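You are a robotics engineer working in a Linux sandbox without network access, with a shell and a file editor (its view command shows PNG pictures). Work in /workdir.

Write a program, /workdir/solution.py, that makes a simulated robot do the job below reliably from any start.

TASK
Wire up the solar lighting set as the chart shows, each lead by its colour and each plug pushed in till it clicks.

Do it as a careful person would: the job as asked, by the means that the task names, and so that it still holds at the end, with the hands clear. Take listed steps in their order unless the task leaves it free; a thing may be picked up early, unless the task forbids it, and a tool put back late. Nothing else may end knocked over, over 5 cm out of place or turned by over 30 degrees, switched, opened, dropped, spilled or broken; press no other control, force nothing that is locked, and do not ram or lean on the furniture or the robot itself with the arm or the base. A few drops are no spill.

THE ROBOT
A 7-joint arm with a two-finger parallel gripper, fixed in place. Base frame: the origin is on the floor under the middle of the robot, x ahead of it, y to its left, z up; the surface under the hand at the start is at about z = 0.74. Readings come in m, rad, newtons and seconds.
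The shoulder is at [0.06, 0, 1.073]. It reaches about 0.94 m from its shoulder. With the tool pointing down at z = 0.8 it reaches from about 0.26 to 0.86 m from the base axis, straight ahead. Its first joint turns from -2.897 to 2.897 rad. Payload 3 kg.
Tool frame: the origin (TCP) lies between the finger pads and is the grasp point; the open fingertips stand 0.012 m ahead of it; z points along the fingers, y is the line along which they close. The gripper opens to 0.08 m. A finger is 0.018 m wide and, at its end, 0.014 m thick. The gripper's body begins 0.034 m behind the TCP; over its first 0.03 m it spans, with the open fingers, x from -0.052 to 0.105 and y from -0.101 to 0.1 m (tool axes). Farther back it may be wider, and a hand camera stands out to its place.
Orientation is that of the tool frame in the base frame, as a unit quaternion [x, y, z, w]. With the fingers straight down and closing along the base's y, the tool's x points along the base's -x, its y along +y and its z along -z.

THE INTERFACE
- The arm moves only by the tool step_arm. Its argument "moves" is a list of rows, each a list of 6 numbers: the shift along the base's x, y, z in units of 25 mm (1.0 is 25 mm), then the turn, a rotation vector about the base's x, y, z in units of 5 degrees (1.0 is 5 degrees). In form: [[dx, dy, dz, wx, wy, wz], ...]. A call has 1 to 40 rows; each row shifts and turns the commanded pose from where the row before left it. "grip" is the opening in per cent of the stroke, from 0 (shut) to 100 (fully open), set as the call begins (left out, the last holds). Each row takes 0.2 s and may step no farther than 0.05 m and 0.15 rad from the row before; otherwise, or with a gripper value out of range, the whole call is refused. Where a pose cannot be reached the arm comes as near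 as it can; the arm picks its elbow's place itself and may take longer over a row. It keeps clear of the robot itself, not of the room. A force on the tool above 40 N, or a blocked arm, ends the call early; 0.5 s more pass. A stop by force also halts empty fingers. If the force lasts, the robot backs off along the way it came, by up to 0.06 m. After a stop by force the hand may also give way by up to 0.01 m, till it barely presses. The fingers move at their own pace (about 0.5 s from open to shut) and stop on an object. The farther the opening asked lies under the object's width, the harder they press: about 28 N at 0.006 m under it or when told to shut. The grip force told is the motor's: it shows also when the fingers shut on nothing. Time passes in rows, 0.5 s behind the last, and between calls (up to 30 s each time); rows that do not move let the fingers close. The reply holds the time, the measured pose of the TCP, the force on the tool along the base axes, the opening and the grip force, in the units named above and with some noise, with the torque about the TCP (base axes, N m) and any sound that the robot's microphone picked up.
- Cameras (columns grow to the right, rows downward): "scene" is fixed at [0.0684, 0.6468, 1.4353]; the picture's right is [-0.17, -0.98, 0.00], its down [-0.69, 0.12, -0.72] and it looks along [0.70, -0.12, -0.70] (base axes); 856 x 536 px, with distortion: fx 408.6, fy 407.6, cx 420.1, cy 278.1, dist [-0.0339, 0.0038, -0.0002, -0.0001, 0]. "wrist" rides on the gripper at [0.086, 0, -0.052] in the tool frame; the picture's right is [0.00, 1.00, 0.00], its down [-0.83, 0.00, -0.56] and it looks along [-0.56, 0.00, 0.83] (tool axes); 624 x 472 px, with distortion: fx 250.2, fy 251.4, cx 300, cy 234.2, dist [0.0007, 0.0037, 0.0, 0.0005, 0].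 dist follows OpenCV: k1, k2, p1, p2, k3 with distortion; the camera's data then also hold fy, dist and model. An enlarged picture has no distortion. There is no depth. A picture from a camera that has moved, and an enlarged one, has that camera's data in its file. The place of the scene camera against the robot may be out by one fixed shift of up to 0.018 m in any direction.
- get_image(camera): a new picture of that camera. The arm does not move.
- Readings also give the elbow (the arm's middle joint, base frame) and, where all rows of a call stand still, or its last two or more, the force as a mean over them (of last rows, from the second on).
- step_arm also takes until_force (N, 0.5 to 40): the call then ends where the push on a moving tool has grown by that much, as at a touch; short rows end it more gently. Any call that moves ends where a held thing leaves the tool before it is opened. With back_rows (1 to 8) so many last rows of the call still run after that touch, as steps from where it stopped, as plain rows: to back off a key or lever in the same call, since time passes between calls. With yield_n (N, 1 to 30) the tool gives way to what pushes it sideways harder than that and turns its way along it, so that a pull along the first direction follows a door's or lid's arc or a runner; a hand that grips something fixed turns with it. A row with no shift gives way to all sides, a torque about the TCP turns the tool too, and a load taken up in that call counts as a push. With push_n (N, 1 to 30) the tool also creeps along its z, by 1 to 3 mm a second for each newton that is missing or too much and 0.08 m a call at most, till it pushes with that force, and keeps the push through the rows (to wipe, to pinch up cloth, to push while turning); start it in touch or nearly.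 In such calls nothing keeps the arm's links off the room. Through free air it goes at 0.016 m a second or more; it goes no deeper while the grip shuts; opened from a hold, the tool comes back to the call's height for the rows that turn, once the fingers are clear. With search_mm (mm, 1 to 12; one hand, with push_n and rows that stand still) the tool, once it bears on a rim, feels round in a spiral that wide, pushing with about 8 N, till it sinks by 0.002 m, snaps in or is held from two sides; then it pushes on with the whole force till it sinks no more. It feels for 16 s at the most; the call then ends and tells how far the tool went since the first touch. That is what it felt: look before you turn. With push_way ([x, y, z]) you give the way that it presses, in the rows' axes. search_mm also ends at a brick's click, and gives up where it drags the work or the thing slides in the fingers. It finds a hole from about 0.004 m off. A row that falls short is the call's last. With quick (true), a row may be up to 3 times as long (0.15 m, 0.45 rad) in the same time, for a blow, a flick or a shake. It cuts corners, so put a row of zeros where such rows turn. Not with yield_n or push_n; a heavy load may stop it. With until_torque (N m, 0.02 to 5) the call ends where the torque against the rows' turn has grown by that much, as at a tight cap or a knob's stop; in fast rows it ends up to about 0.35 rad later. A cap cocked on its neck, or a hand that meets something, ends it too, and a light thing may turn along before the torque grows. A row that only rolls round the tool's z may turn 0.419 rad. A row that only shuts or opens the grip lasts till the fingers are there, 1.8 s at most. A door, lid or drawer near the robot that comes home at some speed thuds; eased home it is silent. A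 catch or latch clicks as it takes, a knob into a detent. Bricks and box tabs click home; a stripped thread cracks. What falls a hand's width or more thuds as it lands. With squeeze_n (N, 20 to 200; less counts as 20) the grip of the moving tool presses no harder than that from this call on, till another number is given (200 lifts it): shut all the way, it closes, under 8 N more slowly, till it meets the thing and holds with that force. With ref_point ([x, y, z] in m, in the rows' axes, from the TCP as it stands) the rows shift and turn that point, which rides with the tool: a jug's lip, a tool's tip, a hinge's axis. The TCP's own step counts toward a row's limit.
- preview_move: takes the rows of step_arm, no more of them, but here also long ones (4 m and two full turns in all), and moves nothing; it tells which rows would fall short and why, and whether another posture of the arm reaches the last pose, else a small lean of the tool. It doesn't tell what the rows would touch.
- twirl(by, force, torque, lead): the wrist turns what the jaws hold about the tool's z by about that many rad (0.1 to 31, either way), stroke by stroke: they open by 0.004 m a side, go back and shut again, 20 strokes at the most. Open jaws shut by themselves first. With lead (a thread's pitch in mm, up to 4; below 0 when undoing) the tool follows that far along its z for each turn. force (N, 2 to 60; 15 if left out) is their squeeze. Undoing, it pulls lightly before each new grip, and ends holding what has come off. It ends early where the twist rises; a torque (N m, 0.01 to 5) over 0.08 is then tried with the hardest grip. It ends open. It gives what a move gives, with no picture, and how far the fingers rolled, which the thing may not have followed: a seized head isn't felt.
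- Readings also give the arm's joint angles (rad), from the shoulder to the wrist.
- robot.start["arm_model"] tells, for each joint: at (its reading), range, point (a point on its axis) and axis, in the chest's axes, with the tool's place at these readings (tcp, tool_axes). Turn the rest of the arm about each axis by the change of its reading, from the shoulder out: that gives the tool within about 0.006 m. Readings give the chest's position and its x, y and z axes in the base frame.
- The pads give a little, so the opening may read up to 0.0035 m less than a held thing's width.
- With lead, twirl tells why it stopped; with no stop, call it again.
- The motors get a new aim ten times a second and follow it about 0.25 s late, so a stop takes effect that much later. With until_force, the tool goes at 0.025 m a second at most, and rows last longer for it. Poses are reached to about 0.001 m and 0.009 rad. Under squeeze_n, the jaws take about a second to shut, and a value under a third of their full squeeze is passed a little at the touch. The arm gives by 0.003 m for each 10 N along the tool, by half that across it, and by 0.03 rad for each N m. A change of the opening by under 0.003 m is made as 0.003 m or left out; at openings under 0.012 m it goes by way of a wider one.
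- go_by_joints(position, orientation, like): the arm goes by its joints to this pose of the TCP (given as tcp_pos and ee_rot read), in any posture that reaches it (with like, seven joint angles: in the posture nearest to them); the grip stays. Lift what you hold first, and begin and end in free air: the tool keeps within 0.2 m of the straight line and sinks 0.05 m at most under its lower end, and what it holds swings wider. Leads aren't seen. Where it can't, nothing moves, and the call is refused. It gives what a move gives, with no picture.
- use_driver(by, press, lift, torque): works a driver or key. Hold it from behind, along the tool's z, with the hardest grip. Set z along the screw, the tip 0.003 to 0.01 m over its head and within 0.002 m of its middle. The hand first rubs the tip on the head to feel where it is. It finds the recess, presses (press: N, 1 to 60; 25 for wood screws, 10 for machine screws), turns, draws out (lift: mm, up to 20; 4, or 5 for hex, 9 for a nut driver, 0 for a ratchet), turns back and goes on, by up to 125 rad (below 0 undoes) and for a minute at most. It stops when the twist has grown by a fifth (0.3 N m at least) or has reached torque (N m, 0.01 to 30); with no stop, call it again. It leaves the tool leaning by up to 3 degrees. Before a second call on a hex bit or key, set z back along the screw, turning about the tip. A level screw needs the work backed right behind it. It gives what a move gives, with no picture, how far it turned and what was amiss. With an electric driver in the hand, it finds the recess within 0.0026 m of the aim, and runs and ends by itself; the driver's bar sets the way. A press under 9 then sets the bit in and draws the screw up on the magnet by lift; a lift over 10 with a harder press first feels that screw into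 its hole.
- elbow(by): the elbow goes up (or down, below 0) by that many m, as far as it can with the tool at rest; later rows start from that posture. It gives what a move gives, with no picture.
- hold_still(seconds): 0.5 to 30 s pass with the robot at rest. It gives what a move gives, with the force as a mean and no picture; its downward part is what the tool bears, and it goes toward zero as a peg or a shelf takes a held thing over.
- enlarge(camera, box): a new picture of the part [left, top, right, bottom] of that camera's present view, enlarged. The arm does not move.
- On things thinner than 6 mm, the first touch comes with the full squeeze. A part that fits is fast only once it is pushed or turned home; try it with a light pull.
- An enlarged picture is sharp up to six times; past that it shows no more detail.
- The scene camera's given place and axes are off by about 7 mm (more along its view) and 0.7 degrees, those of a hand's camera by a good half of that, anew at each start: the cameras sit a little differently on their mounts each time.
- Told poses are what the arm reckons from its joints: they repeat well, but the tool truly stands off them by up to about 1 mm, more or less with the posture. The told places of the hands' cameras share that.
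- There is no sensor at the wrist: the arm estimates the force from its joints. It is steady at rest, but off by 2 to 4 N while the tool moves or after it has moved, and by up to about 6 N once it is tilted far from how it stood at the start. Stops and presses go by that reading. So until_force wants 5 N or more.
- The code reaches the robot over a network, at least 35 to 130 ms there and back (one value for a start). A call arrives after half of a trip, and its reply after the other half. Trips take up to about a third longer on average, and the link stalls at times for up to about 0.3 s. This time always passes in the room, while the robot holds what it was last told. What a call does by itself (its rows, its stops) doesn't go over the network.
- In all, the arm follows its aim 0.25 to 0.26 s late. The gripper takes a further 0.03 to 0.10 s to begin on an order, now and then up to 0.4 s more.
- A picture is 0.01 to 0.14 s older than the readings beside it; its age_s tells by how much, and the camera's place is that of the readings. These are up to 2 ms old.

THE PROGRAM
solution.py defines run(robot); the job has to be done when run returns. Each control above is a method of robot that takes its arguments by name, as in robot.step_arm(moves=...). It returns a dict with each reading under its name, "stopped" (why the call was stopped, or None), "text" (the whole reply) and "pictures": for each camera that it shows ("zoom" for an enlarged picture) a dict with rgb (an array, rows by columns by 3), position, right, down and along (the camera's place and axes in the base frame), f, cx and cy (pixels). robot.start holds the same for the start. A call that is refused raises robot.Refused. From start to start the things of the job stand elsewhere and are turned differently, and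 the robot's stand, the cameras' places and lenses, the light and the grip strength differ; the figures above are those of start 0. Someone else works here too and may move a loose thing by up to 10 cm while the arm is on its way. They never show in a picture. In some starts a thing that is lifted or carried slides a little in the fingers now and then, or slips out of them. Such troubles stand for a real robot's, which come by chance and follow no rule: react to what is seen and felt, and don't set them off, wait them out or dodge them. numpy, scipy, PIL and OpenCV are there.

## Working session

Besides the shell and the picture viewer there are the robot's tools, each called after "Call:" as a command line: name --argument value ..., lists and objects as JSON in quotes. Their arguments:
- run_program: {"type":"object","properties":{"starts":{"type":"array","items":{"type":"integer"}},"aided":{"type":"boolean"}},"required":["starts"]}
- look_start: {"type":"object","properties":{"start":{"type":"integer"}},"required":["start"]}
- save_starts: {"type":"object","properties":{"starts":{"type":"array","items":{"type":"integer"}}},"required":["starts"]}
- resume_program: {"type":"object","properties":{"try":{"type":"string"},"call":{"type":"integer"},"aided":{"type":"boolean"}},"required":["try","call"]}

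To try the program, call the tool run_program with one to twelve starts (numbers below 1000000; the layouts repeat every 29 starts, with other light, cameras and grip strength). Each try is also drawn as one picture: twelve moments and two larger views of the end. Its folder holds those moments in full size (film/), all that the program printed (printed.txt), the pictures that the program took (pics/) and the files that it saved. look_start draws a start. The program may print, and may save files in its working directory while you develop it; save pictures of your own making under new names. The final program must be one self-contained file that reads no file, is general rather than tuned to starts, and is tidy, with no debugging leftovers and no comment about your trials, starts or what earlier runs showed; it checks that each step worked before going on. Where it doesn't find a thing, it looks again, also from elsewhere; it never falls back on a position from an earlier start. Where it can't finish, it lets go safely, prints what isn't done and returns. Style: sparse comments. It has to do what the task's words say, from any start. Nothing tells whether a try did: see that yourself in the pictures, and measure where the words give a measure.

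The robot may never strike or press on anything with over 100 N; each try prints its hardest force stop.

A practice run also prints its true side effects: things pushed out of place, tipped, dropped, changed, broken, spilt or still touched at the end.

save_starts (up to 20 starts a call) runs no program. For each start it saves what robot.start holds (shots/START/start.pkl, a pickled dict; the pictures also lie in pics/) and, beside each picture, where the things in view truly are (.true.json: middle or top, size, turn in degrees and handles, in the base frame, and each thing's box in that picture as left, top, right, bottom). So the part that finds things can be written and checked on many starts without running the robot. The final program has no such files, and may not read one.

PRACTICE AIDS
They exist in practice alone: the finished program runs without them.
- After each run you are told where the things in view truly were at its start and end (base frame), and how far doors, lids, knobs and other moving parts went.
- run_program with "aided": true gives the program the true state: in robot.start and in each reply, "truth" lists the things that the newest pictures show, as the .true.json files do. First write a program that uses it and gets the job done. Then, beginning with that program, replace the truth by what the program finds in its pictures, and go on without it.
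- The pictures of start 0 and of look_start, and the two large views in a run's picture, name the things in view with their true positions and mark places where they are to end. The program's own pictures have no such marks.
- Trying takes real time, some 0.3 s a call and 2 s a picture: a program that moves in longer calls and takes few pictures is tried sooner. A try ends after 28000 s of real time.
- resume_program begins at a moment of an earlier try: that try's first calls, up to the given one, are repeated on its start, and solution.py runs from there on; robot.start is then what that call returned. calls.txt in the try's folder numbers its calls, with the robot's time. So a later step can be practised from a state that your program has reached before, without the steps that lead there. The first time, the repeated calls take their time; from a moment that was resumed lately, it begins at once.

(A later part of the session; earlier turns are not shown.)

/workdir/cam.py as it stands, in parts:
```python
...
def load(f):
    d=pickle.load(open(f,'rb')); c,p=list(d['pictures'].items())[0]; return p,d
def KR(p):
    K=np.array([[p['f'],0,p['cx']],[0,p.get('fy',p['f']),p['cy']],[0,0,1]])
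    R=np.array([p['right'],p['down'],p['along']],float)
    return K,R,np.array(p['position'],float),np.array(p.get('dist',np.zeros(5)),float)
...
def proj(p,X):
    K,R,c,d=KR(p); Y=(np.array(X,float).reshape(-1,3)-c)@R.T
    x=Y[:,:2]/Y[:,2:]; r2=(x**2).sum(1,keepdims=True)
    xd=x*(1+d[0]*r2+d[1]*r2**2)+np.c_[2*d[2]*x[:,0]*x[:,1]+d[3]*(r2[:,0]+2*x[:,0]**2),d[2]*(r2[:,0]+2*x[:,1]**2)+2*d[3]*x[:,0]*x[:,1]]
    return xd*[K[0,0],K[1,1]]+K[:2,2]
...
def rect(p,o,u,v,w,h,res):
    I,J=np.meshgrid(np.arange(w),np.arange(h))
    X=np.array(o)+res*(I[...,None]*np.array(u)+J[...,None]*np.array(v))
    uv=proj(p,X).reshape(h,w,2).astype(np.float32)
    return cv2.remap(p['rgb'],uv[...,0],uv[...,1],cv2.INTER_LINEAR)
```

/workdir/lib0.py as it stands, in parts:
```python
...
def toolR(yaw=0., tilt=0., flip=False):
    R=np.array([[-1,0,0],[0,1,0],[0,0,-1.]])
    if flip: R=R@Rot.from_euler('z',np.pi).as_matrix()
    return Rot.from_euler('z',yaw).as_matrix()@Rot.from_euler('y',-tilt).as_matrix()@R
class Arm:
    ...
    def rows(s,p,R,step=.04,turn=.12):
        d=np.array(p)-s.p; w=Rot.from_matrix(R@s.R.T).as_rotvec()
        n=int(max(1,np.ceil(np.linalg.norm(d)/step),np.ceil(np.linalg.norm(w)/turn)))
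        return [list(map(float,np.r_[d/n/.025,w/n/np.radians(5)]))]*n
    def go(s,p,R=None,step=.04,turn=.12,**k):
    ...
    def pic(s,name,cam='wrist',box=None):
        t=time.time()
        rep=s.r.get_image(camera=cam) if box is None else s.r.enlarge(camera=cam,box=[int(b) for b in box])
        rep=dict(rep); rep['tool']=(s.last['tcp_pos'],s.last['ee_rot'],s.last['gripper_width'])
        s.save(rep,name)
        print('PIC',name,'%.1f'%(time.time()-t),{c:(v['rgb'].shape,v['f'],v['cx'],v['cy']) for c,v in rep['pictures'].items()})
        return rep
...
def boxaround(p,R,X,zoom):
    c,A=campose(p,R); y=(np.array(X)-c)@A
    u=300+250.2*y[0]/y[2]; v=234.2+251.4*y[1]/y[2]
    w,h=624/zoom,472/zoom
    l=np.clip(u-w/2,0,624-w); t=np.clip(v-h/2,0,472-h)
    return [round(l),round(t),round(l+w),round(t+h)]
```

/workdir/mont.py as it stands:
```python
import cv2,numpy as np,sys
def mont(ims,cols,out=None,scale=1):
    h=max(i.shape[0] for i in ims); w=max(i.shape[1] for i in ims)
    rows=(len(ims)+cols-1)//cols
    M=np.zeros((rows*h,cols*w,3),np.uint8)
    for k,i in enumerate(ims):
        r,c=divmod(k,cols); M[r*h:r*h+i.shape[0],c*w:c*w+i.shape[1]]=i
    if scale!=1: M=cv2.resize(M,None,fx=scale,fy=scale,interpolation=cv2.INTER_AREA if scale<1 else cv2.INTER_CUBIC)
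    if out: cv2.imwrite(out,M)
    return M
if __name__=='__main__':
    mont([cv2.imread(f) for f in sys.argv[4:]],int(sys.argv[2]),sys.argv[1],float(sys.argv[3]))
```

```bash
cd /workdir; cat > ring.py <<'E'
from cam import *
from scipy.optimize import least_squares
from scipy.spatial.transform import Rotation as Rot
def rings(p,x0=.737,res=.0002,y0=.1,W=1000,z0=.80,H=220,n=3):
    g=rect(p,[x0,y0,z0],[0,-1,0],[0,0,-1],W,H,res).astype(np.float32).mean(2)
    r=np.hypot(*np.meshgrid(np.arange(-28,29),np.arange(-28,29)))*res
    T=(np.exp(-((r-.0035)/.0005)**2)-.5*(r<.003)).astype(np.float32)
    m=cv2.matchTemplate(g,T,cv2.TM_CCOEFF_NORMED); out=[]
    for k in range(n):
        _,v,_,(x,y)=cv2.minMaxLoc(m)
        try:
            dx=.5*(m[y,x-1]-m[y,x+1])/(m[y,x-1]-2*v+m[y,x+1]); dy=.5*(m[y-1,x]-m[y+1,x])/(m[y-1,x]-2*v+m[y+1,x])
        except IndexError: dx=dy=0
        out.append((v,np.array([x0,y0-(x+28+dx)*res,z0-(y+28+dy)*res])))
        cv2.circle(m,(x,y),40,-1,-1)
    return out
E
python3 - <<'E'
from ring import *
from mont import mont
D='runs/005_start0/'
S0=np.array([[.737,.045,.779],[.737,-.005,.779],[.737,-.055,.779]])
obs=[]
for n in ['pre']+['c%dz'%k for k in range(14)]+['c1','c3']:
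    p,d=load(D+n+'.pkl')
    R=Rot.from_quat(d['tool'][1]).as_matrix()
    print(n,np.round((p['position']-d['tool'][0])@R*1e3,1),np.round(np.array(p['along'])@R,4),p['age_s'],end=' ')
    for v,X in rings(p):
        j=np.argmin(np.linalg.norm(S0-X,axis=1))
        if v>.6 and np.linalg.norm(S0[j]-X)<.008:
            print(j,'%.2f'%v,np.round((X-S0[j])[1:]*1e3,1),end=' ')
            obs.append((n,p,j,proj(p,X)[0]))
    print()
def res(x,use):
    r=[]
    for n,p,j,uv in use:
        K,R,c,d=KR(p); q=dict(p); q['position']=c+x[:3]@R
        q['right'],q['down'],q['along']=Rot.from_rotvec(x[3:6]).as_matrix()@R
        X=x[6:15].reshape(3,3)[j]
        e=proj(q,X)[0]-uv
        if len(x)>15: e=e+(uv-K[:2,2])*x[15]
        r.append(e/p['f']*np.linalg.norm(X-c)*1e3)
    return np.concatenate(r)
use=[o for o in obs if o[0][-1]=='z']
for extra in (0,1):
    s=least_squares(res,np.r_[np.zeros(6),S0.ravel(),np.zeros(extra)],args=(use,),x_scale=1e-3)
    print(np.round(s.x,4),np.std(s.fun)); print(np.round(np.sqrt(np.diag(np.linalg.inv(s.jac.T@s.jac)))*np.std(s.fun)*1e3,2))
    print([(o[0],int(o[2]),*map(float,np.round(e,2))) for o,e in zip(obs,res(s.x,obs).reshape(-1,2))])
mont([load(D+n+'.pkl')[0]['rgb'][::-1,::-1,::-1] for n in ['f100','f50','f16','f0']],2,'tmp/a.png')
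E
```

```text
pre [ 86.5   0.3 -49.9] [-0.5635  0.0018  0.8261] 0.05 2 0.86 [-1.7 -0.7] 1 0.85 [-1.2 -0.5] 0 0.85 [-0.6 -0.3] 
c0z [ 85.9  -0.8 -50.1] [-0.563  -0.0009  0.8265] 0.024 2 0.88 [-1.6  1.8] 1 0.87 [-1.1  2. ] 0 0.87 [-0.7  2.3] 
c1z [ 86.5  -0.8 -50. ] [-5.623e-01  3.000e-04  8.270e-01] 0.034 2 0.84 [-1.4 -0.6] 1 0.84 [-0.7 -0.4] 0 0.83 [ 0.1 -0.3] 
c2z [ 86.5  -0.5 -49.8] [-5.637e-01 -6.000e-04  8.261e-01] 0.033 2 0.85 [-1.9 -0.8] 1 0.85 [-1.3 -0.6] 0 0.84 [-0.7 -0.4] 
c3z [ 86.6  -0.3 -50. ] [-5.638e-01  2.000e-04  8.259e-01] 0.022 1 0.85 [0.4 0. ] 0 0.84 [1.1 0.2] 2 0.83 [-0.4 -0.1] 
c4z [ 86.6  -0.7 -49.8] [-5.639e-01  1.000e-04  8.258e-01] 0.046 1 0.85 [-0.2  0.7] 2 0.84 [-0.7  0.5] 0 0.69 [0.4 0.7] 
c5z [ 86.3  -0.1 -49.3] [-5.647e-01 -7.000e-04  8.253e-01] 0.05 2 0.93 [2.2 1.7] 1 0.91 [2.  1.8] 0 0.91 [1.8 1.9] 
c6z [ 86.9  -1.1 -49.8] [-5.631e-01 -1.000e-04  8.263e-01] 0.019 1 0.85 [-1.9 -0.8] 0 0.85 [-0.8 -0.6] 2 0.84 [-2.8 -0.9] 
c7z [ 86.4  -0.6 -49.9] [-0.5614 -0.0013  0.8275] 0.041 0 0.86 [-1.7 -0.3] 1 0.85 [-2.6 -0.5] 2 0.81 [-3.4 -0.7] 
c8z [ 86.1  -0.4 -49.6] [-5.631e-01 -3.000e-04  8.264e-01] 0.03 1 0.90 [1.  1.8] 2 0.90 [1.  1.7] 0 0.89 [1. 2.] 
c9z [ 86.1  -1.4 -50.4] [-5.614e-01  3.000e-04  8.275e-01] 0.047 1 0.88 [-1.6  1.4] 0 0.87 [-1.1  1.6] 2 0.86 [-2.2  1.2] 
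c10z [ 86.4   0.1 -49.9] [-0.5636 -0.0015  0.8261] 0.022 1 0.88 [-0.2 -1.2] 0 0.87 [ 0.4 -1.1] 2 0.86 [-0.7 -1.4] 
c11z [ 85.4  -0.5 -50.2] [-0.5632 -0.0022  0.8263] 0.019 0 0.92 [-0.8  3.2] 2 0.92 [-1.2  2.6] 1 0.90 [-1.   2.9] 
c12z [ 87.3  -0.6 -50.2] [-0.5629 -0.      0.8265] 0.045 0 0.84 [ 0.4 -2. ] 1 0.84 [-0.4 -2.1] 2 0.83 [-1.1 -2.3] 
c13z [ 85.5  -0.5 -50. ] [-0.5622 -0.0012  0.8269] 0.02 0 0.88 [-0.6  2.2] 1 0.87 [-1.  2.] 2 0.87 [-1.4  1.7] 
c1 [ 86.5  -0.8 -50. ] [-5.622e-01  3.000e-04  8.270e-01] 0.031 0 0.85 [-0.  -0.4] 1 0.84 [-0.8 -0.6] 2 0.83 [-1.6 -0.8] 
c3 [ 86.6  -0.3 -50. ] [-5.638e-01  2.000e-04  8.259e-01] 0.049 1 0.87 [ 0.1 -0.2] 2 0.86 [-0.7 -0.3] 0 0.84 [ 0.9 -0. ] 
[-0.004   0.0013  0.0058  0.0016  0.0043  0.0059  0.7402  0.0397  0.7781
  0.7402 -0.0103  0.7782  0.7403 -0.0603  0.7784] 0.13731681211849217
[0.24 0.24 0.11 0.89 0.88 0.44 0.12 0.13 0.15 0.12 0.13 0.14 0.12 0.13
 0.14]
[('pre', 2, -0.4, -0.17), ('pre', 1, -0.31, -0.19), ('pre', 0, -0.26, -0.22), ('c0z', 2, 0.31, -0.06), ('c0z', 1, 0.23, -0.05), ('c0z', 0, 0.18, -0.05), ('c1z', 2, 0.03, 0.14), ('c1z', 1, -0.02, 0.13), ('c1z', 0, -0.05, 0.12), ('c2z', 2, -0.26, -0.09), ('c2z', 1, -0.18, -0.12), ('c2z', 0, -0.12, -0.15), ('c3z', 1, -0.21, 0.07), ('c3z', 0, -0.24, 0.06), ('c3z', 2, -0.22, 0.08), ('c4z', 1, -0.04, -0.05), ('c4z', 2, -0.03, -0.05), ('c4z', 0, 0.02, 0.11), ('c5z', 2, -0.19, -0.0), ('c5z', 1, -0.23, 0.07), ('c5z', 0, -0.25, 0.1), ('c6z', 1, -0.11, 0.21), ('c6z', 0, -0.11, 0.12), ('c6z', 2, -0.18, 0.26), ('c7z', 0, -0.02, -0.25), ('c7z', 1, -0.04, -0.19), ('c7z', 2, -0.1, -0.16), ('c8z', 1, 0.05, -0.03), ('c8z', 2, 0.07, -0.07), ('c8z', 0, 0.05, -0.0), ('c9z', 1, 0.1, -0.06), ('c9z', 0, 0.11, -0.1), ('c9z', 2, 0.13, -0.04), ('c10z', 1, 0.08, -0.15), ('c10z', 0, 0.05, -0.15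), ('c10z', 2, 0.09, -0.17), ('c11z', 0, 0.31, 0.12), ('c11z', 2, 0.31, 0.12), ('c11z', 1, 0.3, 0.11), ('c12z', 0, 0.06, 0.02), ('c12z', 1, 0.0, 0.06), ('c12z', 2, -0.04, 0.07), ('c13z', 0, 0.06, 0.01), ('c13z', 1, 0.07, 0.02), ('c13z', 2, 0.07, 0.02), ('c1', 0, 0.12, 0.24), ('c1', 1, 0.14, 0.27), ('c1', 2, 0.2, 0.3), ('c3', 1, 0.11, 0.25), ('c3', 2, 0.09, 0.18), ('c3', 0, 0.05, 0.29)]
[-4.000e-03  1.400e-03  6.500e-03  7.000e-04  4.300e-03  5.900e-03
  7.402e-01  3.970e-02  7.781e-01  7.402e-01 -1.030e-02  7.782e-01
  7.403e-01 -6.040e-02  7.784e-01 -3.800e-03] 0.13698109110712722
[0.24 0.35 1.13 1.58 0.88 0.44 0.12 0.13 0.15 0.12 0.13 0.14 0.12 0.13
 0.14 5.91]
[('pre', 2, -0.41, -0.17), ('pre', 1, -0.31, -0.19), ('pre', 0, -0.25, -0.23), ('c0z', 2, 0.29, -0.06), ('c0z', 1, 0.23, -0.04), ('c0z', 0, 0.19, -0.05), ('c1z', 2, 0.02, 0.13), ('c1z', 1, -0.02, 0.13), ('c1z', 0, -0.04, 0.11), ('c2z', 2, -0.27, -0.09), ('c2z', 1, -0.18, -0.12), ('c2z', 0, -0.11, -0.16), ('c3z', 1, -0.22, 0.06), ('c3z', 0, -0.23, 0.05), ('c3z', 2, -0.23, 0.07), ('c4z', 1, -0.05, -0.05), ('c4z', 2, -0.04, -0.05), ('c4z', 0, 0.01, 0.12), ('c5z', 2, -0.16, -0.01), ('c5z', 1, -0.23, 0.07), ('c5z', 0, -0.26, 0.1), ('c6z', 1, -0.11, 0.21), ('c6z', 0, -0.13, 0.12), ('c6z', 2, -0.17, 0.27), ('c7z', 0, -0.01, -0.25), ('c7z', 1, -0.02, -0.19), ('c7z', 2, -0.1, -0.17), ('c8z', 1, 0.03, -0.02), ('c8z', 2, 0.07, -0.07), ('c8z', 0, 0.04, -0.01), ('c9z', 1, 0.12, -0.06), ('c9z', 0, 0.11, -0.09), ('c9z', 2, 0.14, -0.03), ('c10z', 1, 0.06, -0.14), ('c10z', 0, 0.04, -0.15), ('c10z', 2, 0.09, -0.15), ('c11z', 0, 0.29, 0.12), ('c11z', 2, 0.34, 0.12), ('c11z', 1, 0.31, 0.11), ('c12z', 0, 0.06, 0.02), ('c12z', 1, 0.0, 0.05), ('c12z', 2, -0.04, 0.06), ('c13z', 0, 0.08, 0.02), ('c13z', 1, 0.07, 0.03), ('c13z', 2, 0.06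, 0.02), ('c1', 0, 0.13, 0.23), ('c1', 1, 0.14, 0.27), ('c1', 2, 0.19, 0.3), ('c3', 1, 0.11, 0.25), ('c3', 2, 0.09, 0.17), ('c3', 0, 0.06, 0.29)]
```

View /workdir/tmp/a.png

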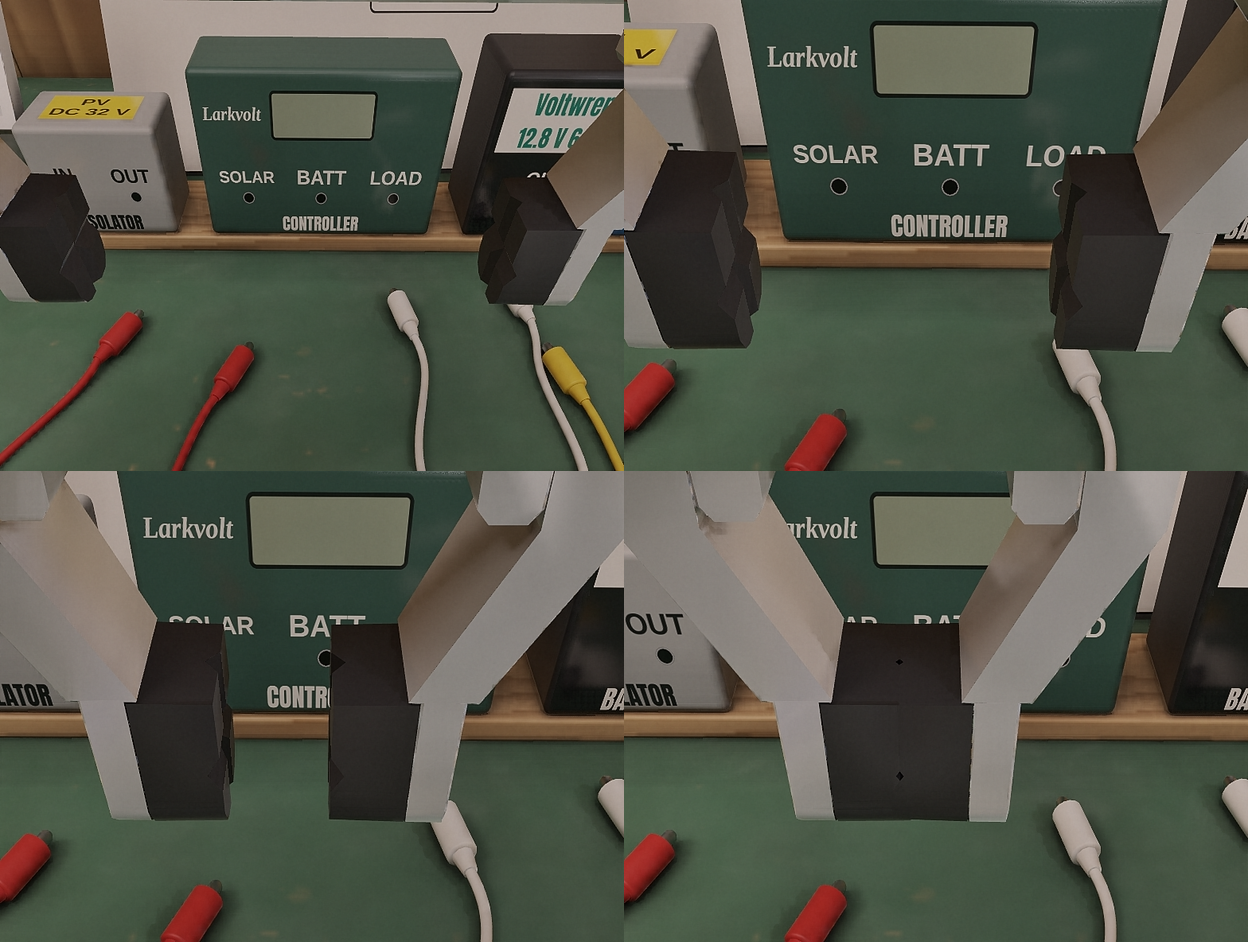

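```bash
cd /workdir; cat > e3.py <<'E'
def probe(a,d,**k):
    r=a.r.step_arm(moves=a.rows(a.p+d,a.R,step=.002),until_force=6)
    a.last=r
    print('PROBE',k,r['tcp_pos'],r['ft_force'],r['wrist_torque'],r['stopped'])
    a.p=np.array(r['tcp_pos'])
def run(robot):
    a=Arm(robot)
    a.go([.66,.04,.88],toolR(0,-.6)); a.last=robot.hold_still(seconds=.5)
    a.pic('top',box=boxaround(a.p,a.R,[.609,.042,.746],3))
    a.go([.66,.04,.88],toolR(0,0)); a.last=robot.hold_still(seconds=.5)
    a.pic('top2',box=boxaround(a.p,a.R,[.609,.042,.746],5))
    for t in (0,20,25,30,35):
        a.go([.56,-.005,.80],toolR(0,np.radians(t)),grip=16)
        probe(a,np.array([0,0,-.06]),tilt=t)
        a.go(a.p+[0,0,.03])
    for y in (-.010,-.16,.25,-.39):
        for t in (0,10,15,20,25):
            a.go([.67,y,.784],toolR(0,np.radians(t)),grip=16)
            probe(a,np.array([.07,0,0]),tilt=t,y=y)
            a.go([.67,y,.784])
        a.go([.6,y,.86])
    a.go([.5,0,.9],toolR())
    a.go([.5,0,.9],toolR(-1.5))
    a.go([.5,0,.9],toolR(0,0,True))
    print(a.last['text'])
    for t in (30,45,55):
        a.go([.56,-.005,.80],toolR(0,np.radians(t),True),grip=16)
        probe(a,np.array([0,0,-.06]),tilt=t)
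        a.go(a.p+[0,0,.03])
E
cat lib0.py e3.py > solution.py
```

```text
(no output)
```

Call:
run_program --starts '[0]' --aided true

```text
start 0: the program ran to its end; ended at 223 s after 97 calls; force stops 0; side effects: none; picture: runs/006_start0/film.png
truly, at the start (base frame, m): yellow lead middle [0.515, -0.214, 0.743]; yellow plug middle [0.61, -0.155, 0.746], turned -78.0 degrees; yellow plug middle [0.626, -0.233, 0.746], turned -79.0 degrees; yellow lead middle [0.526, 0.265, 0.743]; yellow plug middle [0.634, 0.297, 0.746], turned -95.0 degrees; yellow plug middle [0.628, 0.217, 0.746], turned -95.0 degrees; red lead middle [0.526, 0.118, 0.743]; red plug middle [0.639, 0.117, 0.746], turned -112.0 degrees; red plug middle [0.609, 0.042, 0.746], turned -112.0 degrees; white lead middle [0.486, -0.28, 0.745]; white plug middle [0.596, -0.295, 0.747], turned -118.0 degrees; white plug middle [0.562, -0.366, 0.746], turned -121.0 degrees; white lead middle [0.565, -0.107, 0.743]; white plug middle [0.662, -0.064, 0.746], turned -79.0 degrees; white plug middle [0.678, -0.142, 0.746], turned -79.0 degrees
truly, at the end (base frame, m): yellow lead middle [0.515, -0.214, 0.743]; yellow plug middle [0.61, -0.155, 0.746], turned -78.0 degrees; yellow lead middle [0.526, 0.265, 0.743]; yellow plug middle [0.634, 0.297, 0.746], turned -95.0 degrees; yellow plug middle [0.628, 0.217, 0.746], turned -95.0 degrees; red lead middle [0.526, 0.118, 0.743]; red plug middle [0.639, 0.117, 0.746], turned -112.0 degrees; red plug middle [0.609, 0.042, 0.746], turned -112.0 degrees; white lead middle [0.565, -0.107, 0.743]; white plug middle [0.662, -0.064, 0.746], turned -79.0 degrees; white plug middle [0.678, -0.142, 0.746], turned -79.0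 degrees; wiring chart middle [0.952, -0.046, 0.873], turned -88.0 degrees
} [0.7149, -0.3892, 0.7841] [1.4, -2.5, -1.8] [0.05, 0.05, 0.08] stopped in row 25: the force on the tool changed by as much as was asked; the commanded pose now lies on the row's line, as far along as the tool got
GO [ 0.67  -0.39   0.784] -> [0.6706, -0.3897, 0.7841] [-0.001, 0.983, -0.001, 0.181] [2.4, -2.9, -1.1] 0.0126 None [] 1.5
GO [ 0.6  -0.39  0.86] -> [0.6002, -0.3893, 0.8601] [0.0, 0.983, -0.002, 0.182] [2.4, -1.9, -2.2] 0.0126 None [] 0.7
GO [0.5 0.  0.9] -> [0.4992, 0.0009, 0.8997] [-0.001, 0.999, -0.001, -0.034] [0.4, -1.8, -0.7] 0.0126 None [] 1.5
GO [0.5 0.  0.9] -> [0.4999, 0.0003, 0.8994] [0.682, 0.73, 0.026, -0.026] [0.6, -2.2, -1.1] 0.0126 None [] 1.9
GO [0.5 0.  0.9] -> [0.5006, 0.0022, 0.8989] [0.996, 0.082, 0.035, -0.002] [1.9, -2.2, -1.7] 0.0126 None [] 4.0
t: 199.6
tcp_pos: [0.5006, 0.0022, 0.8989]
ee_rot: [0.996, 0.082, 0.035, -0.002]
ft_force: [1.9, -2.2, -1.7]
wrist_torque: [-0.04, 0.12, -0.01]
gripper_width: 0.0126
grasp_force: 0.0
joint angles: [-1.527, -1.532, 1.499, 2.513, 1.55, 1.546, 2.077]
elbow: [0.1291, 0.3191, 1.091]
out of reach, approached as far as the arm can: row 14 (row 14: joint 7 at its end (1 is at the shoulder); short by 0.001 m and 0.122 rad)
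joints allow a turn about the tool's z of: [0.0, -5.585]
chest position: [0.0001, 0.0001, 1.0732]
chest axes: [[1.0, 0.0, 0.0], [0.0, 1.0, 0.0], [0.0, 0.0, 1.0]]
GO [ 0.56  -0.005  0.8  ] -> [0.5602, -0.0032, 0.7989] [0.953, 0.083, 0.291, 0.02] [1.5, -2.0, -1.1] 0.0126 None [] 2.0
PROBE {'tilt': 30} [0.5601, -0.003, 0.7567] [3.2, -2.2, -1.0] [0.02, 0.01, 0.35] stopped in row 24: the force on the tool changed by as much as was asked; the commanded pose now lies on the row's line, as far along as the tool got
GO [ 0.5601 -0.003   0.7867] -> [0.5598, -0.003, 0.7863] [0.953, 0.083, 0.291, 0.019] [3.2, -2.2, -2.6] 0.0126 None [] 0.7
GO [ 0.56  -0.005  0.8  ] -> [0.5599, -0.0052, 0.7995] [0.906, 0.08, 0.414, 0.03] [2.6, -4.0, -2.8] 0.0126 None [] 0.9
PROBE {'tilt': 45} [0.5614, -0.0048, 0.7637] [4.2, -3.1, -2.7] [0.1, -0.07, 0.26] None
GO [ 0.5614 -0.0048  0.7937] -> [0.561, -0.0045, 0.794] [0.907, 0.079, 0.413, 0.03] [2.6, -3.3, -2.5] 0.0126 None [] 1.6
GO [ 0.56  -0.005  0.8  ] -> [0.5614, -0.0049, 0.7957] [0.897, 0.079, 0.433, 0.031] [2.4, -2.9, -2.9] 0.0126 None [] 0.9
PROBE {'tilt': 55} [0.568, -0.005, 0.767] [3.6, -2.6, -1.7] [0.05, -0.03, 0.28] None
GO [ 0.568 -0.005  0.797] -> [0.5672, -0.0044, 0.7969] [0.904, 0.081, 0.419, 0.026] [3.6, -3.6, -3.4] 0.0126 None [] 0.6
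```

```bash
cd /workdir; grep -v ^GO runs/006_start0/printed.txt; grep ^GO runs/006_start0/printed.txt | tail -9
```

```text
PIC top 1.0 {'zoom': ((471, 624, 3), 750.5, 306.1, 264.5)}
PIC top2 0.6 {'zoom': ((471, 624, 3), 1248.2, 299.6, 780.0)}
PROBE {'tilt': 0} [0.5599, -0.0043, 0.7522] [0.3, -0.9, 1.5] [0.02, 0.03, 0.15] stopped in row 28: the force on the tool changed by as much as was asked; the commanded pose now lies on the row's line, as far along as the tool got
PROBE {'tilt': 20} [0.5599, -0.0044, 0.7548] [3.6, -1.0, 1.1] [0.02, 0.49, 0.14] stopped in row 26: the force on the tool changed by as much as was asked; the commanded pose now lies on the row's line, as far along as the tool got
PROBE {'tilt': 25} [0.56, -0.0059, 0.7553] [1.9, -2.7, -0.4] [0.21, 0.11, 0.28] stopped in row 26: the force on the tool changed by as much as was asked; the commanded pose now lies on the row's line, as far along as the tool got
PROBE {'tilt': 30} [0.5599, -0.0044, 0.7551] [3.4, -0.8, -1.3] [-0.08, 0.21, 0.13] stopped in row 26: the force on the tool changed by as much as was asked; the commanded pose now lies on the row's line, as far along as the tool got
PROBE {'tilt': 35} [0.566, -0.0049, 0.7552] [1.7, -4.0, -0.1] [0.34, 0.0, 0.28] stopped in row 31: the force on the tool changed by as much as was asked; the commanded pose now lies on the row's line, as far along as the tool got
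PROBE {'tilt': 0, 'y': -0.01} [0.6829, -0.01, 0.7838] [0.2, -2.3, -1.2] [0.1, -0.02, -0.06] stopped in row 9: the force on the tool changed by as much as was asked; the commanded pose now lies on the row's line, as far along as the tool got
PROBE {'tilt': 10, 'y': -0.01} [0.6929, -0.0103, 0.7843] [0.5, -1.5, -3.3] [0.15, 0.06, -0.07] stopped in row 14: the force on the tool changed by as much as was asked; the commanded pose now lies on the row's line, as far along as the tool got
PROBE {'tilt': 15, 'y': -0.01} [0.6973, -0.01, 0.7837] [0.4, -0.8, -0.2] [-0.01, -0.04, 0.08] stopped in row 16: the force on the tool changed by as much as was asked; the commanded pose now lies on the row's line, as far along as the tool got
PROBE {'tilt': 20, 'y': -0.01} [0.7025, -0.0093, 0.7839] [0.3, -1.7, -0.5] [-0.04, -0.16, -0.01] stopped in row 18: the force on the tool changed by as much as was asked; the commanded pose now lies on the row's line, as far along as the tool got
PROBE {'tilt': 25, 'y': -0.01} [0.7074, -0.0109, 0.7848] [2.0, -2.3, -2.2] [0.11, 0.03, 0.02] stopped in row 21: the force on the tool changed by as much as was asked; the commanded pose now lies on the row's line, as far along as the tool got
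PROBE {'tilt': 0, 'y': -0.16} [0.6838, -0.1599, 0.7839] [-2.0, -0.3, 0.0] [-0.05, -0.23, 0.09] stopped in row 9: the force on the tool changed by as much as was asked; the commanded pose now lies on the row's line, as far along as the tool got
PROBE {'tilt': 10, 'y': -0.16} [0.6929, -0.1602, 0.7836] [0.7, -0.2, 0.2] [-0.19, 0.01, -0.04] stopped in row 13: the force on the tool changed by as much as was asked; the commanded pose now lies on the row's line, as far along as the tool got
PROBE {'tilt': 15, 'y': -0.16} [0.6974, -0.1595, 0.7835] [1.6, -1.6, -1.0] [0.01, 0.07, 0.01] stopped in row 16: the force on the tool changed by as much as was asked; the commanded pose now lies on the row's line, as far along as the tool got
PROBE {'tilt': 20, 'y': -0.16} [0.7024, -0.1602, 0.7845] [1.3, -1.9, -1.8] [0.06, -0.05, -0.08] stopped in row 18: the force on the tool changed by as much as was asked; the commanded pose now lies on the row's line, as far along as the tool got
PROBE {'tilt': 25, 'y': -0.16} [0.7076, -0.1601, 0.7841] [1.0, -2.3, -0.7] [0.08, 0.03, 0.07] stopped in row 21: the force on the tool changed by as much as was asked; the commanded pose now lies on the row's line, as far along as the tool got
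PROBE {'tilt': 0, 'y': 0.25} [0.7159, 0.25, 0.7834] [1.2, -0.2, -0.5] [-0.07, 0.12, 0.06] stopped in row 25: the force on the tool changed by as much as was asked; the commanded pose now lies on the row's line, as far along as the tool got
PROBE {'tilt': 10, 'y': 0.25} [0.7271, 0.2508, 0.7845] [1.3, -1.8, -1.3] [0.0, 0.14, -0.01] stopped in row 30: the force on the tool changed by as much as was asked; the commanded pose now lies on the row's line, as far along as the tool got
PROBE {'tilt': 15, 'y': 0.25} [0.7288, 0.2498, 0.7841] [0.3, -1.3, -0.2] [-0.09, 0.15, 0.02] stopped in row 32: the force on the tool changed by as much as was asked; the commanded pose now lies on the row's line, as far along as the tool got
PROBE {'tilt': 20, 'y': 0.25} [0.728, 0.2497, 0.7844] [1.5, 0.0, -0.1] [-0.28, 0.21, 0.02] stopped in row 31: the force on the tool changed by as much as was asked; the commanded pose now lies on the row's line, as far along as the tool got
PROBE {'tilt': 25, 'y': 0.25} [0.7271, 0.2501, 0.7842] [1.1, -3.2, -1.4] [0.13, 0.03, 0.02] stopped in row 31: the force on the tool changed by as much as was asked; the commanded pose now lies on the row's line, as far along as the tool got
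PROBE {'tilt': 0, 'y': -0.39} [0.685, -0.3889, 0.782] [0.4, -1.5, 0.2] [-0.04, 0.08, 0.02] stopped in row 10: the force on the tool changed by as much as was asked; the commanded pose now lies on the row's line, as far along as the tool got
PROBE {'tilt': 10, 'y': -0.39} [0.6986, -0.3914, 0.7853] [-0.2, -0.2, -1.3] [-0.08, -0.07, 0.01] stopped in row 16: the force on the tool changed by as much as was asked; the commanded pose now lies on the row's line, as far along as the tool got
PROBE {'tilt': 15, 'y': -0.39} [0.7038, -0.3893, 0.7836] [0.0, -0.7, -1.8] [-0.18, -0.12, 0.04] stopped in row 19: the force on the tool changed by as much as was asked; the commanded pose now lies on the row's line, as far along as the tool got
PROBE {'tilt': 20, 'y': -0.39} [0.71, -0.3906, 0.7836] [1.2, -2.7, -1.8] [0.24, 0.09, 0.12] stopped in row 22: the force on the tool changed by as much as was asked; the commanded pose now lies on the row's line, as far along as the tool got
PROBE {'tilt': 25, 'y': -0.39} [0.7149, -0.3892, 0.7841] [1.4, -2.5, -1.8] [0.05, 0.05, 0.08] stopped in row 25: the force on the tool changed by as much as was asked; the commanded pose now lies on the row's line, as far along as the tool got
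t: 199.6
tcp_pos: [0.5006, 0.0022, 0.8989]
ee_rot: [0.996, 0.082, 0.035, -0.002]
ft_force: [1.9, -2.2, -1.7]
wrist_torque: [-0.04, 0.12, -0.01]
gripper_width: 0.0126
grasp_force: 0.0
joint angles: [-1.527, -1.532, 1.499, 2.513, 1.55, 1.546, 2.077]
elbow: [0.1291, 0.3191, 1.091]
out of reach, approached as far as the arm can: row 14 (row 14: joint 7 at its end (1 is at the shoulder); short by 0.001 m and 0.122 rad)
joints allow a turn about the tool's z of: [0.0, -5.585]
chest position: [0.0001, 0.0001, 1.0732]
chest axes: [[1.0, 0.0, 0.0], [0.0, 1.0, 0.0], [0.0, 0.0, 1.0]]
PROBE {'tilt': 30} [0.5601, -0.003, 0.7567] [3.2, -2.2, -1.0] [0.02, 0.01, 0.35] stopped in row 24: the force on the tool changed by as much as was asked; the commanded pose now lies on the row's line, as far along as the tool got
PROBE {'tilt': 45} [0.5614, -0.0048, 0.7637] [4.2, -3.1, -2.7] [0.1, -0.07, 0.26] None
PROBE {'tilt': 55} [0.568, -0.005, 0.767] [3.6, -2.6, -1.7] [0.05, -0.03, 0.28] None
GO [0.5 0.  0.9] -> [0.4992, 0.0009, 0.8997] [-0.001, 0.999, -0.001, -0.034] [0.4, -1.8, -0.7] 0.0126 None [] 1.5
GO [0.5 0.  0.9] -> [0.4999, 0.0003, 0.8994] [0.682, 0.73, 0.026, -0.026] [0.6, -2.2, -1.1] 0.0126 None [] 1.9
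GO [0.5 0.  0.9] -> [0.5006, 0.0022, 0.8989] [0.996, 0.082, 0.035, -0.002] [1.9, -2.2, -1.7] 0.0126 None [] 4.0
GO [ 0.56  -0.005  0.8  ] -> [0.5602, -0.0032, 0.7989] [0.953, 0.083, 0.291, 0.02] [1.5, -2.0, -1.1] 0.0126 None [] 2.0
GO [ 0.5601 -0.003   0.7867] -> [0.5598, -0.003, 0.7863] [0.953, 0.083, 0.291, 0.019] [3.2, -2.2, -2.6] 0.0126 None [] 0.7
GO [ 0.56  -0.005  0.8  ] -> [0.5599, -0.0052, 0.7995] [0.906, 0.08, 0.414, 0.03] [2.6, -4.0, -2.8] 0.0126 None [] 0.9
GO [ 0.5614 -0.0048  0.7937] -> [0.561, -0.0045, 0.794] [0.907, 0.079, 0.413, 0.03] [2.6, -3.3, -2.5] 0.0126 None [] 1.6
GO [ 0.56  -0.005  0.8  ] -> [0.5614, -0.0049, 0.7957] [0.897, 0.079, 0.433, 0.031] [2.4, -2.9, -2.9] 0.0126 None [] 0.9
GO [ 0.568 -0.005  0.797] -> [0.5672, -0.0044, 0.7969] [0.904, 0.081, 0.419, 0.026] [3.6, -3.6, -3.4] 0.0126 None [] 0.6
```

```bash
cd /workdir; sed -n 1,32p runs/006_start0/printed.txt | cut -c1-150
```

```text
GO [0.66 0.04 0.88] -> [0.6605, 0.0403, 0.8797] [-0.003, 0.956, -0.002, -0.295] [0.3, -0.1, 0.2] 0.0799 None [] 1.4
PIC top 1.0 {'zoom': ((471, 624, 3), 750.5, 306.1, 264.5)}
GO [0.66 0.04 0.88] -> [0.6604, 0.04, 0.8802] [0.0, 1.0, -0.002, 0.0] [1.5, -0.9, -0.7] 0.0799 None [] 0.8
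PIC top2 0.6 {'zoom': ((471, 624, 3), 1248.2, 299.6, 780.0)}
GO [ 0.56  -0.005  0.8  ] -> [0.5596, -0.0046, 0.7999] [-0.001, 1.0, 0.002, 0.001] [2.0, -0.7, 0.1] 0.0126 None [] 0.7
PROBE {'tilt': 0} [0.5599, -0.0043, 0.7522] [0.3, -0.9, 1.5] [0.02, 0.03, 0.15] stopped in row 28: the force on the tool changed by as much as was ask
GO [ 0.5599 -0.0043  0.7822] -> [0.5601, -0.0045, 0.7825] [-0.001, 1.0, 0.002, 0.0] [1.2, -0.7, -0.7] 0.0126 None [] 1.2
GO [ 0.56  -0.005  0.8  ] -> [0.5603, -0.0049, 0.7997] [0.0, 0.985, -0.001, 0.173] [1.5, -2.7, -1.4] 0.0126 None [] 0.7
PROBE {'tilt': 20} [0.5599, -0.0044, 0.7548] [3.6, -1.0, 1.1] [0.02, 0.49, 0.14] stopped in row 26: the force on the tool changed by as much as was as
GO [ 0.5599 -0.0044  0.7848] -> [0.5599, -0.0047, 0.7843] [0.0, 0.985, -0.001, 0.173] [2.6, -1.2, -2.3] 0.0126 None [] 1.2
GO [ 0.56  -0.005  0.8  ] -> [0.5607, -0.0043, 0.8007] [-0.001, 0.976, -0.001, 0.216] [1.2, -1.4, -1.6] 0.0126 None [] 0.5
PROBE {'tilt': 25} [0.56, -0.0059, 0.7553] [1.9, -2.7, -0.4] [0.21, 0.11, 0.28] stopped in row 26: the force on the tool changed by as much as was ask
GO [ 0.56   -0.0059  0.7853] -> [0.5602, -0.0048, 0.7852] [0.0, 0.976, -0.001, 0.216] [1.6, -2.7, -1.9] 0.0126 None [] 1.3
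GO [ 0.56  -0.005  0.8  ] -> [0.5598, -0.0047, 0.7998] [0.001, 0.966, 0.0, 0.259] [1.4, -1.6, -1.5] 0.0126 None [] 0.6
PROBE {'tilt': 30} [0.5599, -0.0044, 0.7551] [3.4, -0.8, -1.3] [-0.08, 0.21, 0.13] stopped in row 26: the force on the tool changed by as much as was 
GO [ 0.5599 -0.0044  0.7851] -> [0.5598, -0.0044, 0.7849] [0.001, 0.966, 0.0, 0.259] [1.9, -2.3, -3.6] 0.0126 None [] 1.3
GO [ 0.56  -0.005  0.8  ] -> [0.5611, -0.0044, 0.795] [0.001, 0.96, 0.0, 0.282] [2.3, -1.1, -2.6] 0.0126 None [] 0.6
PROBE {'tilt': 35} [0.566, -0.0049, 0.7552] [1.7, -4.0, -0.1] [0.34, 0.0, 0.28] stopped in row 31: the force on the tool changed by as much as was ask
GO [ 0.566  -0.0049  0.7852] -> [0.565, -0.0045, 0.7852] [0.0, 0.965, -0.001, 0.264] [2.6, -1.6, -2.6] 0.0126 None [] 1.3
GO [ 0.67  -0.01   0.784] -> [0.6693, -0.0103, 0.7842] [-0.001, 0.999, 0.0, -0.038] [-0.3, -1.0, 0.0] 0.0126 None [] 1.1
PROBE {'tilt': 0, 'y': -0.01} [0.6829, -0.01, 0.7838] [0.2, -2.3, -1.2] [0.1, -0.02, -0.06] stopped in row 9: the force on the tool changed by as much
GO [ 0.67  -0.01   0.784] -> [0.67, -0.0105, 0.7837] [0.0, 0.999, 0.0, -0.036] [2.4, -0.9, -1.2] 0.0126 None [] 1.3
GO [ 0.67  -0.01   0.784] -> [0.6699, -0.0103, 0.7846] [0.0, 0.999, 0.0, 0.05] [1.0, -0.8, -0.8] 0.0126 None [] 0.8
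PROBE {'tilt': 10, 'y': -0.01} [0.6929, -0.0103, 0.7843] [0.5, -1.5, -3.3] [0.15, 0.06, -0.07] stopped in row 14: the force on the tool changed by as 
GO [ 0.67  -0.01   0.784] -> [0.6703, -0.0098, 0.7841] [0.0, 0.999, 0.0, 0.051] [0.6, -1.3, 0.2] 0.0126 None [] 1.2
GO [ 0.67  -0.01   0.784] -> [0.67, -0.0106, 0.7842] [0.0, 0.996, 0.0, 0.093] [2.6, -0.2, -0.2] 0.0126 None [] 0.5
PROBE {'tilt': 15, 'y': -0.01} [0.6973, -0.01, 0.7837] [0.4, -0.8, -0.2] [-0.01, -0.04, 0.08] stopped in row 16: the force on the tool changed by as m
GO [ 0.67  -0.01   0.784] -> [0.6704, -0.0097, 0.7843] [0.0, 0.996, 0.0, 0.094] [3.3, -2.0, -1.2] 0.0126 None [] 1.3
GO [ 0.67  -0.01   0.784] -> [0.6693, -0.0104, 0.7846] [-0.001, 0.991, 0.0, 0.137] [1.8, -2.8, -0.8] 0.0126 None [] 0.5
PROBE {'tilt': 20, 'y': -0.01} [0.7025, -0.0093, 0.7839] [0.3, -1.7, -0.5] [-0.04, -0.16, -0.01] stopped in row 18: the force on the tool changed by a
GO [ 0.67  -0.01   0.784] -> [0.6698, -0.0107, 0.7846] [0.0, 0.99, 0.0, 0.138] [2.6, -1.8, -0.6] 0.0126 None [] 1.2
GO [ 0.67  -0.01   0.784] -> [0.6693, -0.0104, 0.7851] [-0.001, 0.983, 0.0, 0.181] [2.5, -1.3, -1.2] 0.0126 None [] 0.5
```

View /workdir/runs/006_start0/film.png

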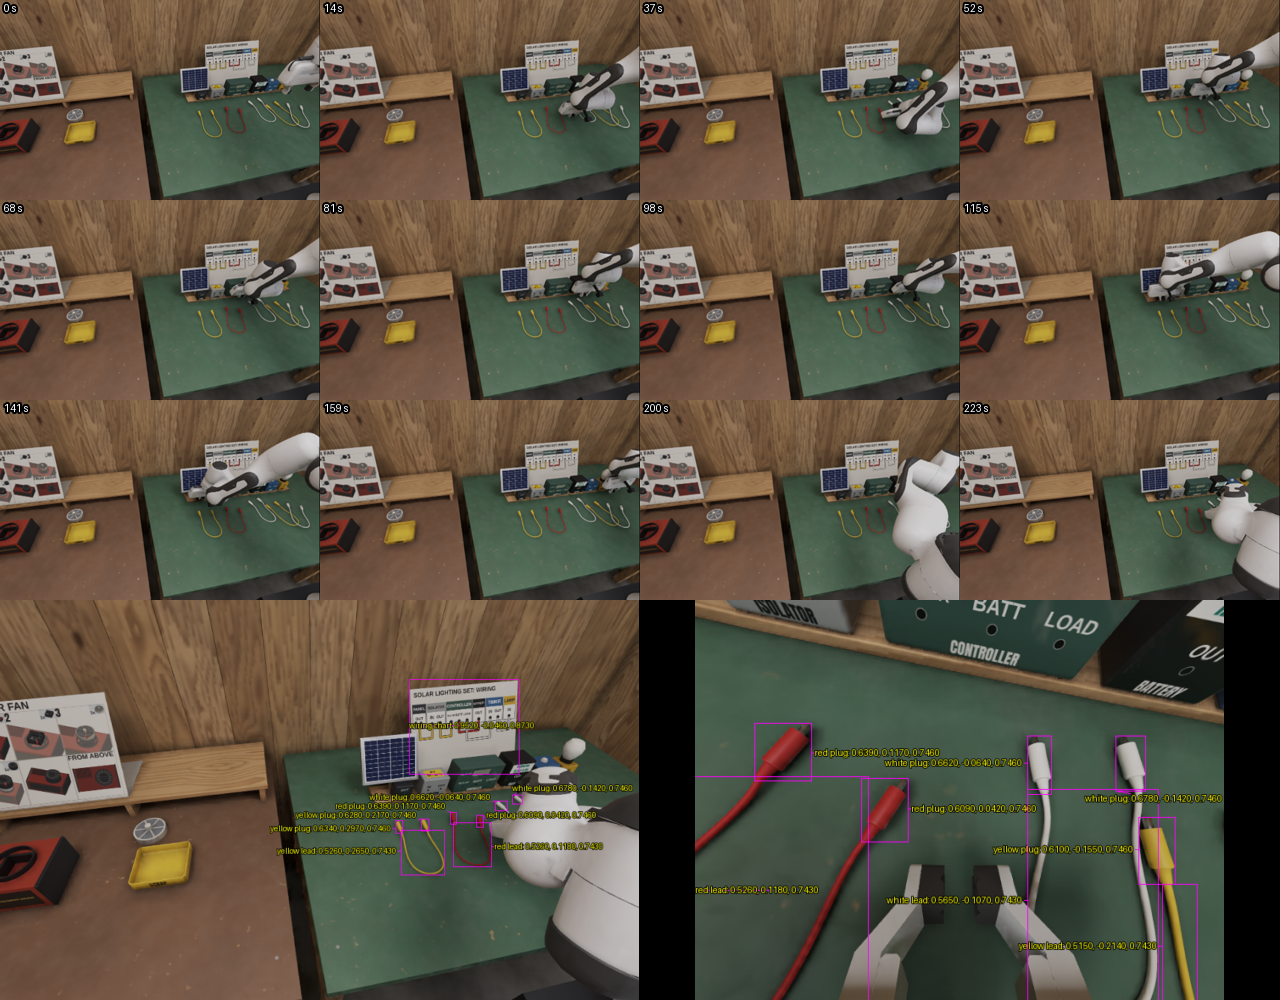

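```bash
cd /workdir; cat > e4.py <<'E'
def sync(a):
    a.p=np.array(a.last['tcp_pos']); a.R=Rot.from_quat(a.last['ee_rot']).as_matrix()
def probe(a,d,**k):
    r=a.r.step_arm(moves=a.rows(a.p+d,a.R,step=.002),until_force=6)
    a.last=r; sync(a)
    print('PROBE',k,'%.1f'%np.degrees(np.arcsin(a.R[0,2])),r['tcp_pos'],r['ft_force'],r['joint angles'],str(r['stopped'])[:30],[l for l in r['text'].split('\n') if 'reach' in l])
def run(robot):
    a=Arm(robot)
    a.go([.45,.35,1.0],toolR(0,0))
    from_=np.array([.0684,.6468,1.4353])
    for k,(yaw,t) in enumerate([(1.,0),(-.6,0),(1.,.6)]):
        a.go([.45,.35,1.0],toolR(yaw,t))
        a.pic('h%d'%k,'scene',[400,30,856,316])
    a.go([.6,0,.9],toolR(0,0))
    for t in (31,33,35,37,40,45):
        a.go([.675,-.005,.80],toolR(0,np.radians(t)),grip=16)
        probe(a,np.array([0,0,-.06]),tilt=t)
        a.go(a.p+[0,0,.03])
    for y in (-.010,-.16,-.372):
        for t in (26,30,33,36,39):
            a.go([.69,y,.7865],toolR(0,np.radians(t)),grip=16)
            probe(a,np.array([.05,0,0]),tilt=t,y=y)
            a.go([.69,y,.7865])
        a.go([.65,y,.86])
E
cat lib0.py e4.py > solution.py
```

```text
(no output)
```

Call:
run_program --starts '[0]' --aided true

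```text
start 0: the program ran to its end; ended at 153 s after 74 calls; force stops 0; side effects: none; picture: runs/007_start0/film.png
truly, at the start (base frame, m): yellow lead middle [0.515, -0.214, 0.743]; yellow plug middle [0.61, -0.155, 0.746], turned -78.0 degrees; yellow plug middle [0.626, -0.233, 0.746], turned -79.0 degrees; yellow lead middle [0.526, 0.265, 0.743]; yellow plug middle [0.634, 0.297, 0.746], turned -95.0 degrees; yellow plug middle [0.628, 0.217, 0.746], turned -95.0 degrees; red lead middle [0.526, 0.118, 0.743]; red plug middle [0.639, 0.117, 0.746], turned -112.0 degrees; red plug middle [0.609, 0.042, 0.746], turned -112.0 degrees; white lead middle [0.486, -0.28, 0.745]; white plug middle [0.596, -0.295, 0.747], turned -118.0 degrees; white plug middle [0.562, -0.366, 0.746], turned -121.0 degrees; white lead middle [0.565, -0.107, 0.743]; white plug middle [0.662, -0.064, 0.746], turned -79.0 degrees; white plug middle [0.678, -0.142, 0.746], turned -79.0 degrees
truly, at the end (base frame, m): yellow lead middle [0.515, -0.214, 0.743]; yellow plug middle [0.61, -0.155, 0.746], turned -78.0 degrees; yellow plug middle [0.626, -0.233, 0.746], turned -79.0 degrees; yellow lead middle [0.526, 0.265, 0.743]; yellow plug middle [0.634, 0.297, 0.746], turned -95.0 degrees; yellow plug middle [0.628, 0.217, 0.746], turned -95.0 degrees; red lead middle [0.526, 0.118, 0.743]; red plug middle [0.639, 0.117, 0.746], turned -112.0 degrees; red plug middle [0.609, 0.042, 0.746], turned -112.0 degrees; white lead middle [0.486, -0.28, 0.745]; white plug middle [0.596, -0.295, 0.747], turned -118.0 degrees; white plug middle [0.562, -0.366, 0.746], turned -121.0 degrees; white lead middle [0.565, -0.107, 0.743]; white plug middle [0.662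, -0.064, 0.746], turned -79.0 degrees; white plug middle [0.678, -0.142, 0.746], turned -79.0 degrees; wiring chart middle [0.952, -0.046, 0.873], turned -88.0 degrees
83, -0.351, -0.321, -0.061] stopped in row 21: the force o []
GO [ 0.69   -0.16    0.7865] -> [0.6899, -0.1604, 0.7856] [0.0, 0.942, -0.001, 0.335] [3.2, -2.8, -1.5] 0.0126 None [] 1.4
GO [ 0.65 -0.16  0.86] -> [0.6502, -0.1599, 0.8594] [0.0, 0.942, -0.001, 0.335] [2.6, -2.7, -2.4] 0.0126 None [] 0.8
GO [ 0.69   -0.372   0.7865] -> [0.6905, -0.3717, 0.7864] [-0.001, 0.975, 0.0, 0.224] [2.9, -1.4, -2.3] 0.0126 None [] 1.1
PROBE {'tilt': 26, 'y': -0.372} 26.0 [0.7178, -0.3717, 0.7853] [2.7, -2.1, -3.1] [-1.037, 1.045, 0.564, 1.559, -0.539, 0.316, -0.323] stopped in row 17: the force o []
GO [ 0.69   -0.372   0.7865] -> [0.6902, -0.3721, 0.7868] [0.0, 0.974, -0.002, 0.225] [1.0, -1.6, -1.8] 0.0126 None [] 1.4
GO [ 0.69   -0.372   0.7865] -> [0.6903, -0.3721, 0.787] [0.001, 0.966, -0.001, 0.258] [2.9, -3.7, -1.3] 0.0126 None [] 0.6
PROBE {'tilt': 30, 'y': -0.372} 30.0 [0.7213, -0.3728, 0.7863] [2.0, -3.0, -3.0] [-1.058, 1.065, 0.579, 1.574, -0.529, 0.234, -0.349] stopped in row 19: the force o []
GO [ 0.69   -0.372   0.7865] -> [0.6902, -0.3712, 0.7867] [0.001, 0.966, -0.002, 0.259] [2.6, -2.8, -2.2] 0.0126 None [] 0.6
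GO [ 0.69   -0.372   0.7865] -> [0.6898, -0.3719, 0.7876] [0.001, 0.959, 0.002, 0.282] [2.4, -0.4, -1.2] 0.0126 None [] 1.3
PROBE {'tilt': 33, 'y': -0.372} 32.9 [0.7237, -0.3722, 0.787] [1.1, -2.1, -1.7] [-1.077, 1.082, 0.599, 1.585, -0.52, 0.178, -0.375] stopped in row 21: the force o []
GO [ 0.69   -0.372   0.7865] -> [0.6901, -0.3708, 0.7868] [0.001, 0.959, 0.001, 0.282] [2.9, -1.4, -2.9] 0.0126 None [] 0.8
GO [ 0.69   -0.372   0.7865] -> [0.6902, -0.3703, 0.787] [0.001, 0.951, 0.001, 0.308] [2.4, -1.0, -2.0] 0.0126 None [] 0.5
PROBE {'tilt': 36, 'y': -0.372} 35.7 [0.7258, -0.3716, 0.7869] [2.3, -2.8, -2.8] [-1.091, 1.1, 0.611, 1.595, -0.517, 0.119, -0.398] stopped in row 22: the force o []
GO [ 0.69   -0.372   0.7865] -> [0.6904, -0.3709, 0.7864] [-0.001, 0.951, -0.001, 0.31] [3.5, -2.6, -2.8] 0.0126 None [] 0.6
GO [ 0.69   -0.372   0.7865] -> [0.6904, -0.3709, 0.7859] [-0.002, 0.942, 0.001, 0.336] [2.4, -2.0, -1.6] 0.0126 None [] 0.6
PROBE {'tilt': 39, 'y': -0.372} 39.3 [0.7257, -0.3721, 0.7868] [1.2, -2.2, -2.4] [-1.121, 1.127, 0.635, 1.611, -0.52, 0.051, -0.435] stopped in row 21: the force o []
GO [ 0.69   -0.372   0.7865] -> [0.6904, -0.3716, 0.7863] [-0.002, 0.941, 0.001, 0.337] [3.1, -3.2, -3.5] 0.0126 None [] 1.4
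GO [ 0.65  -0.372  0.86 ] -> [0.6498, -0.3719, 0.8594] [-0.002, 0.942, 0.001, 0.336] [3.2, -2.1, -3.5] 0.0126 None [] 0.9
```

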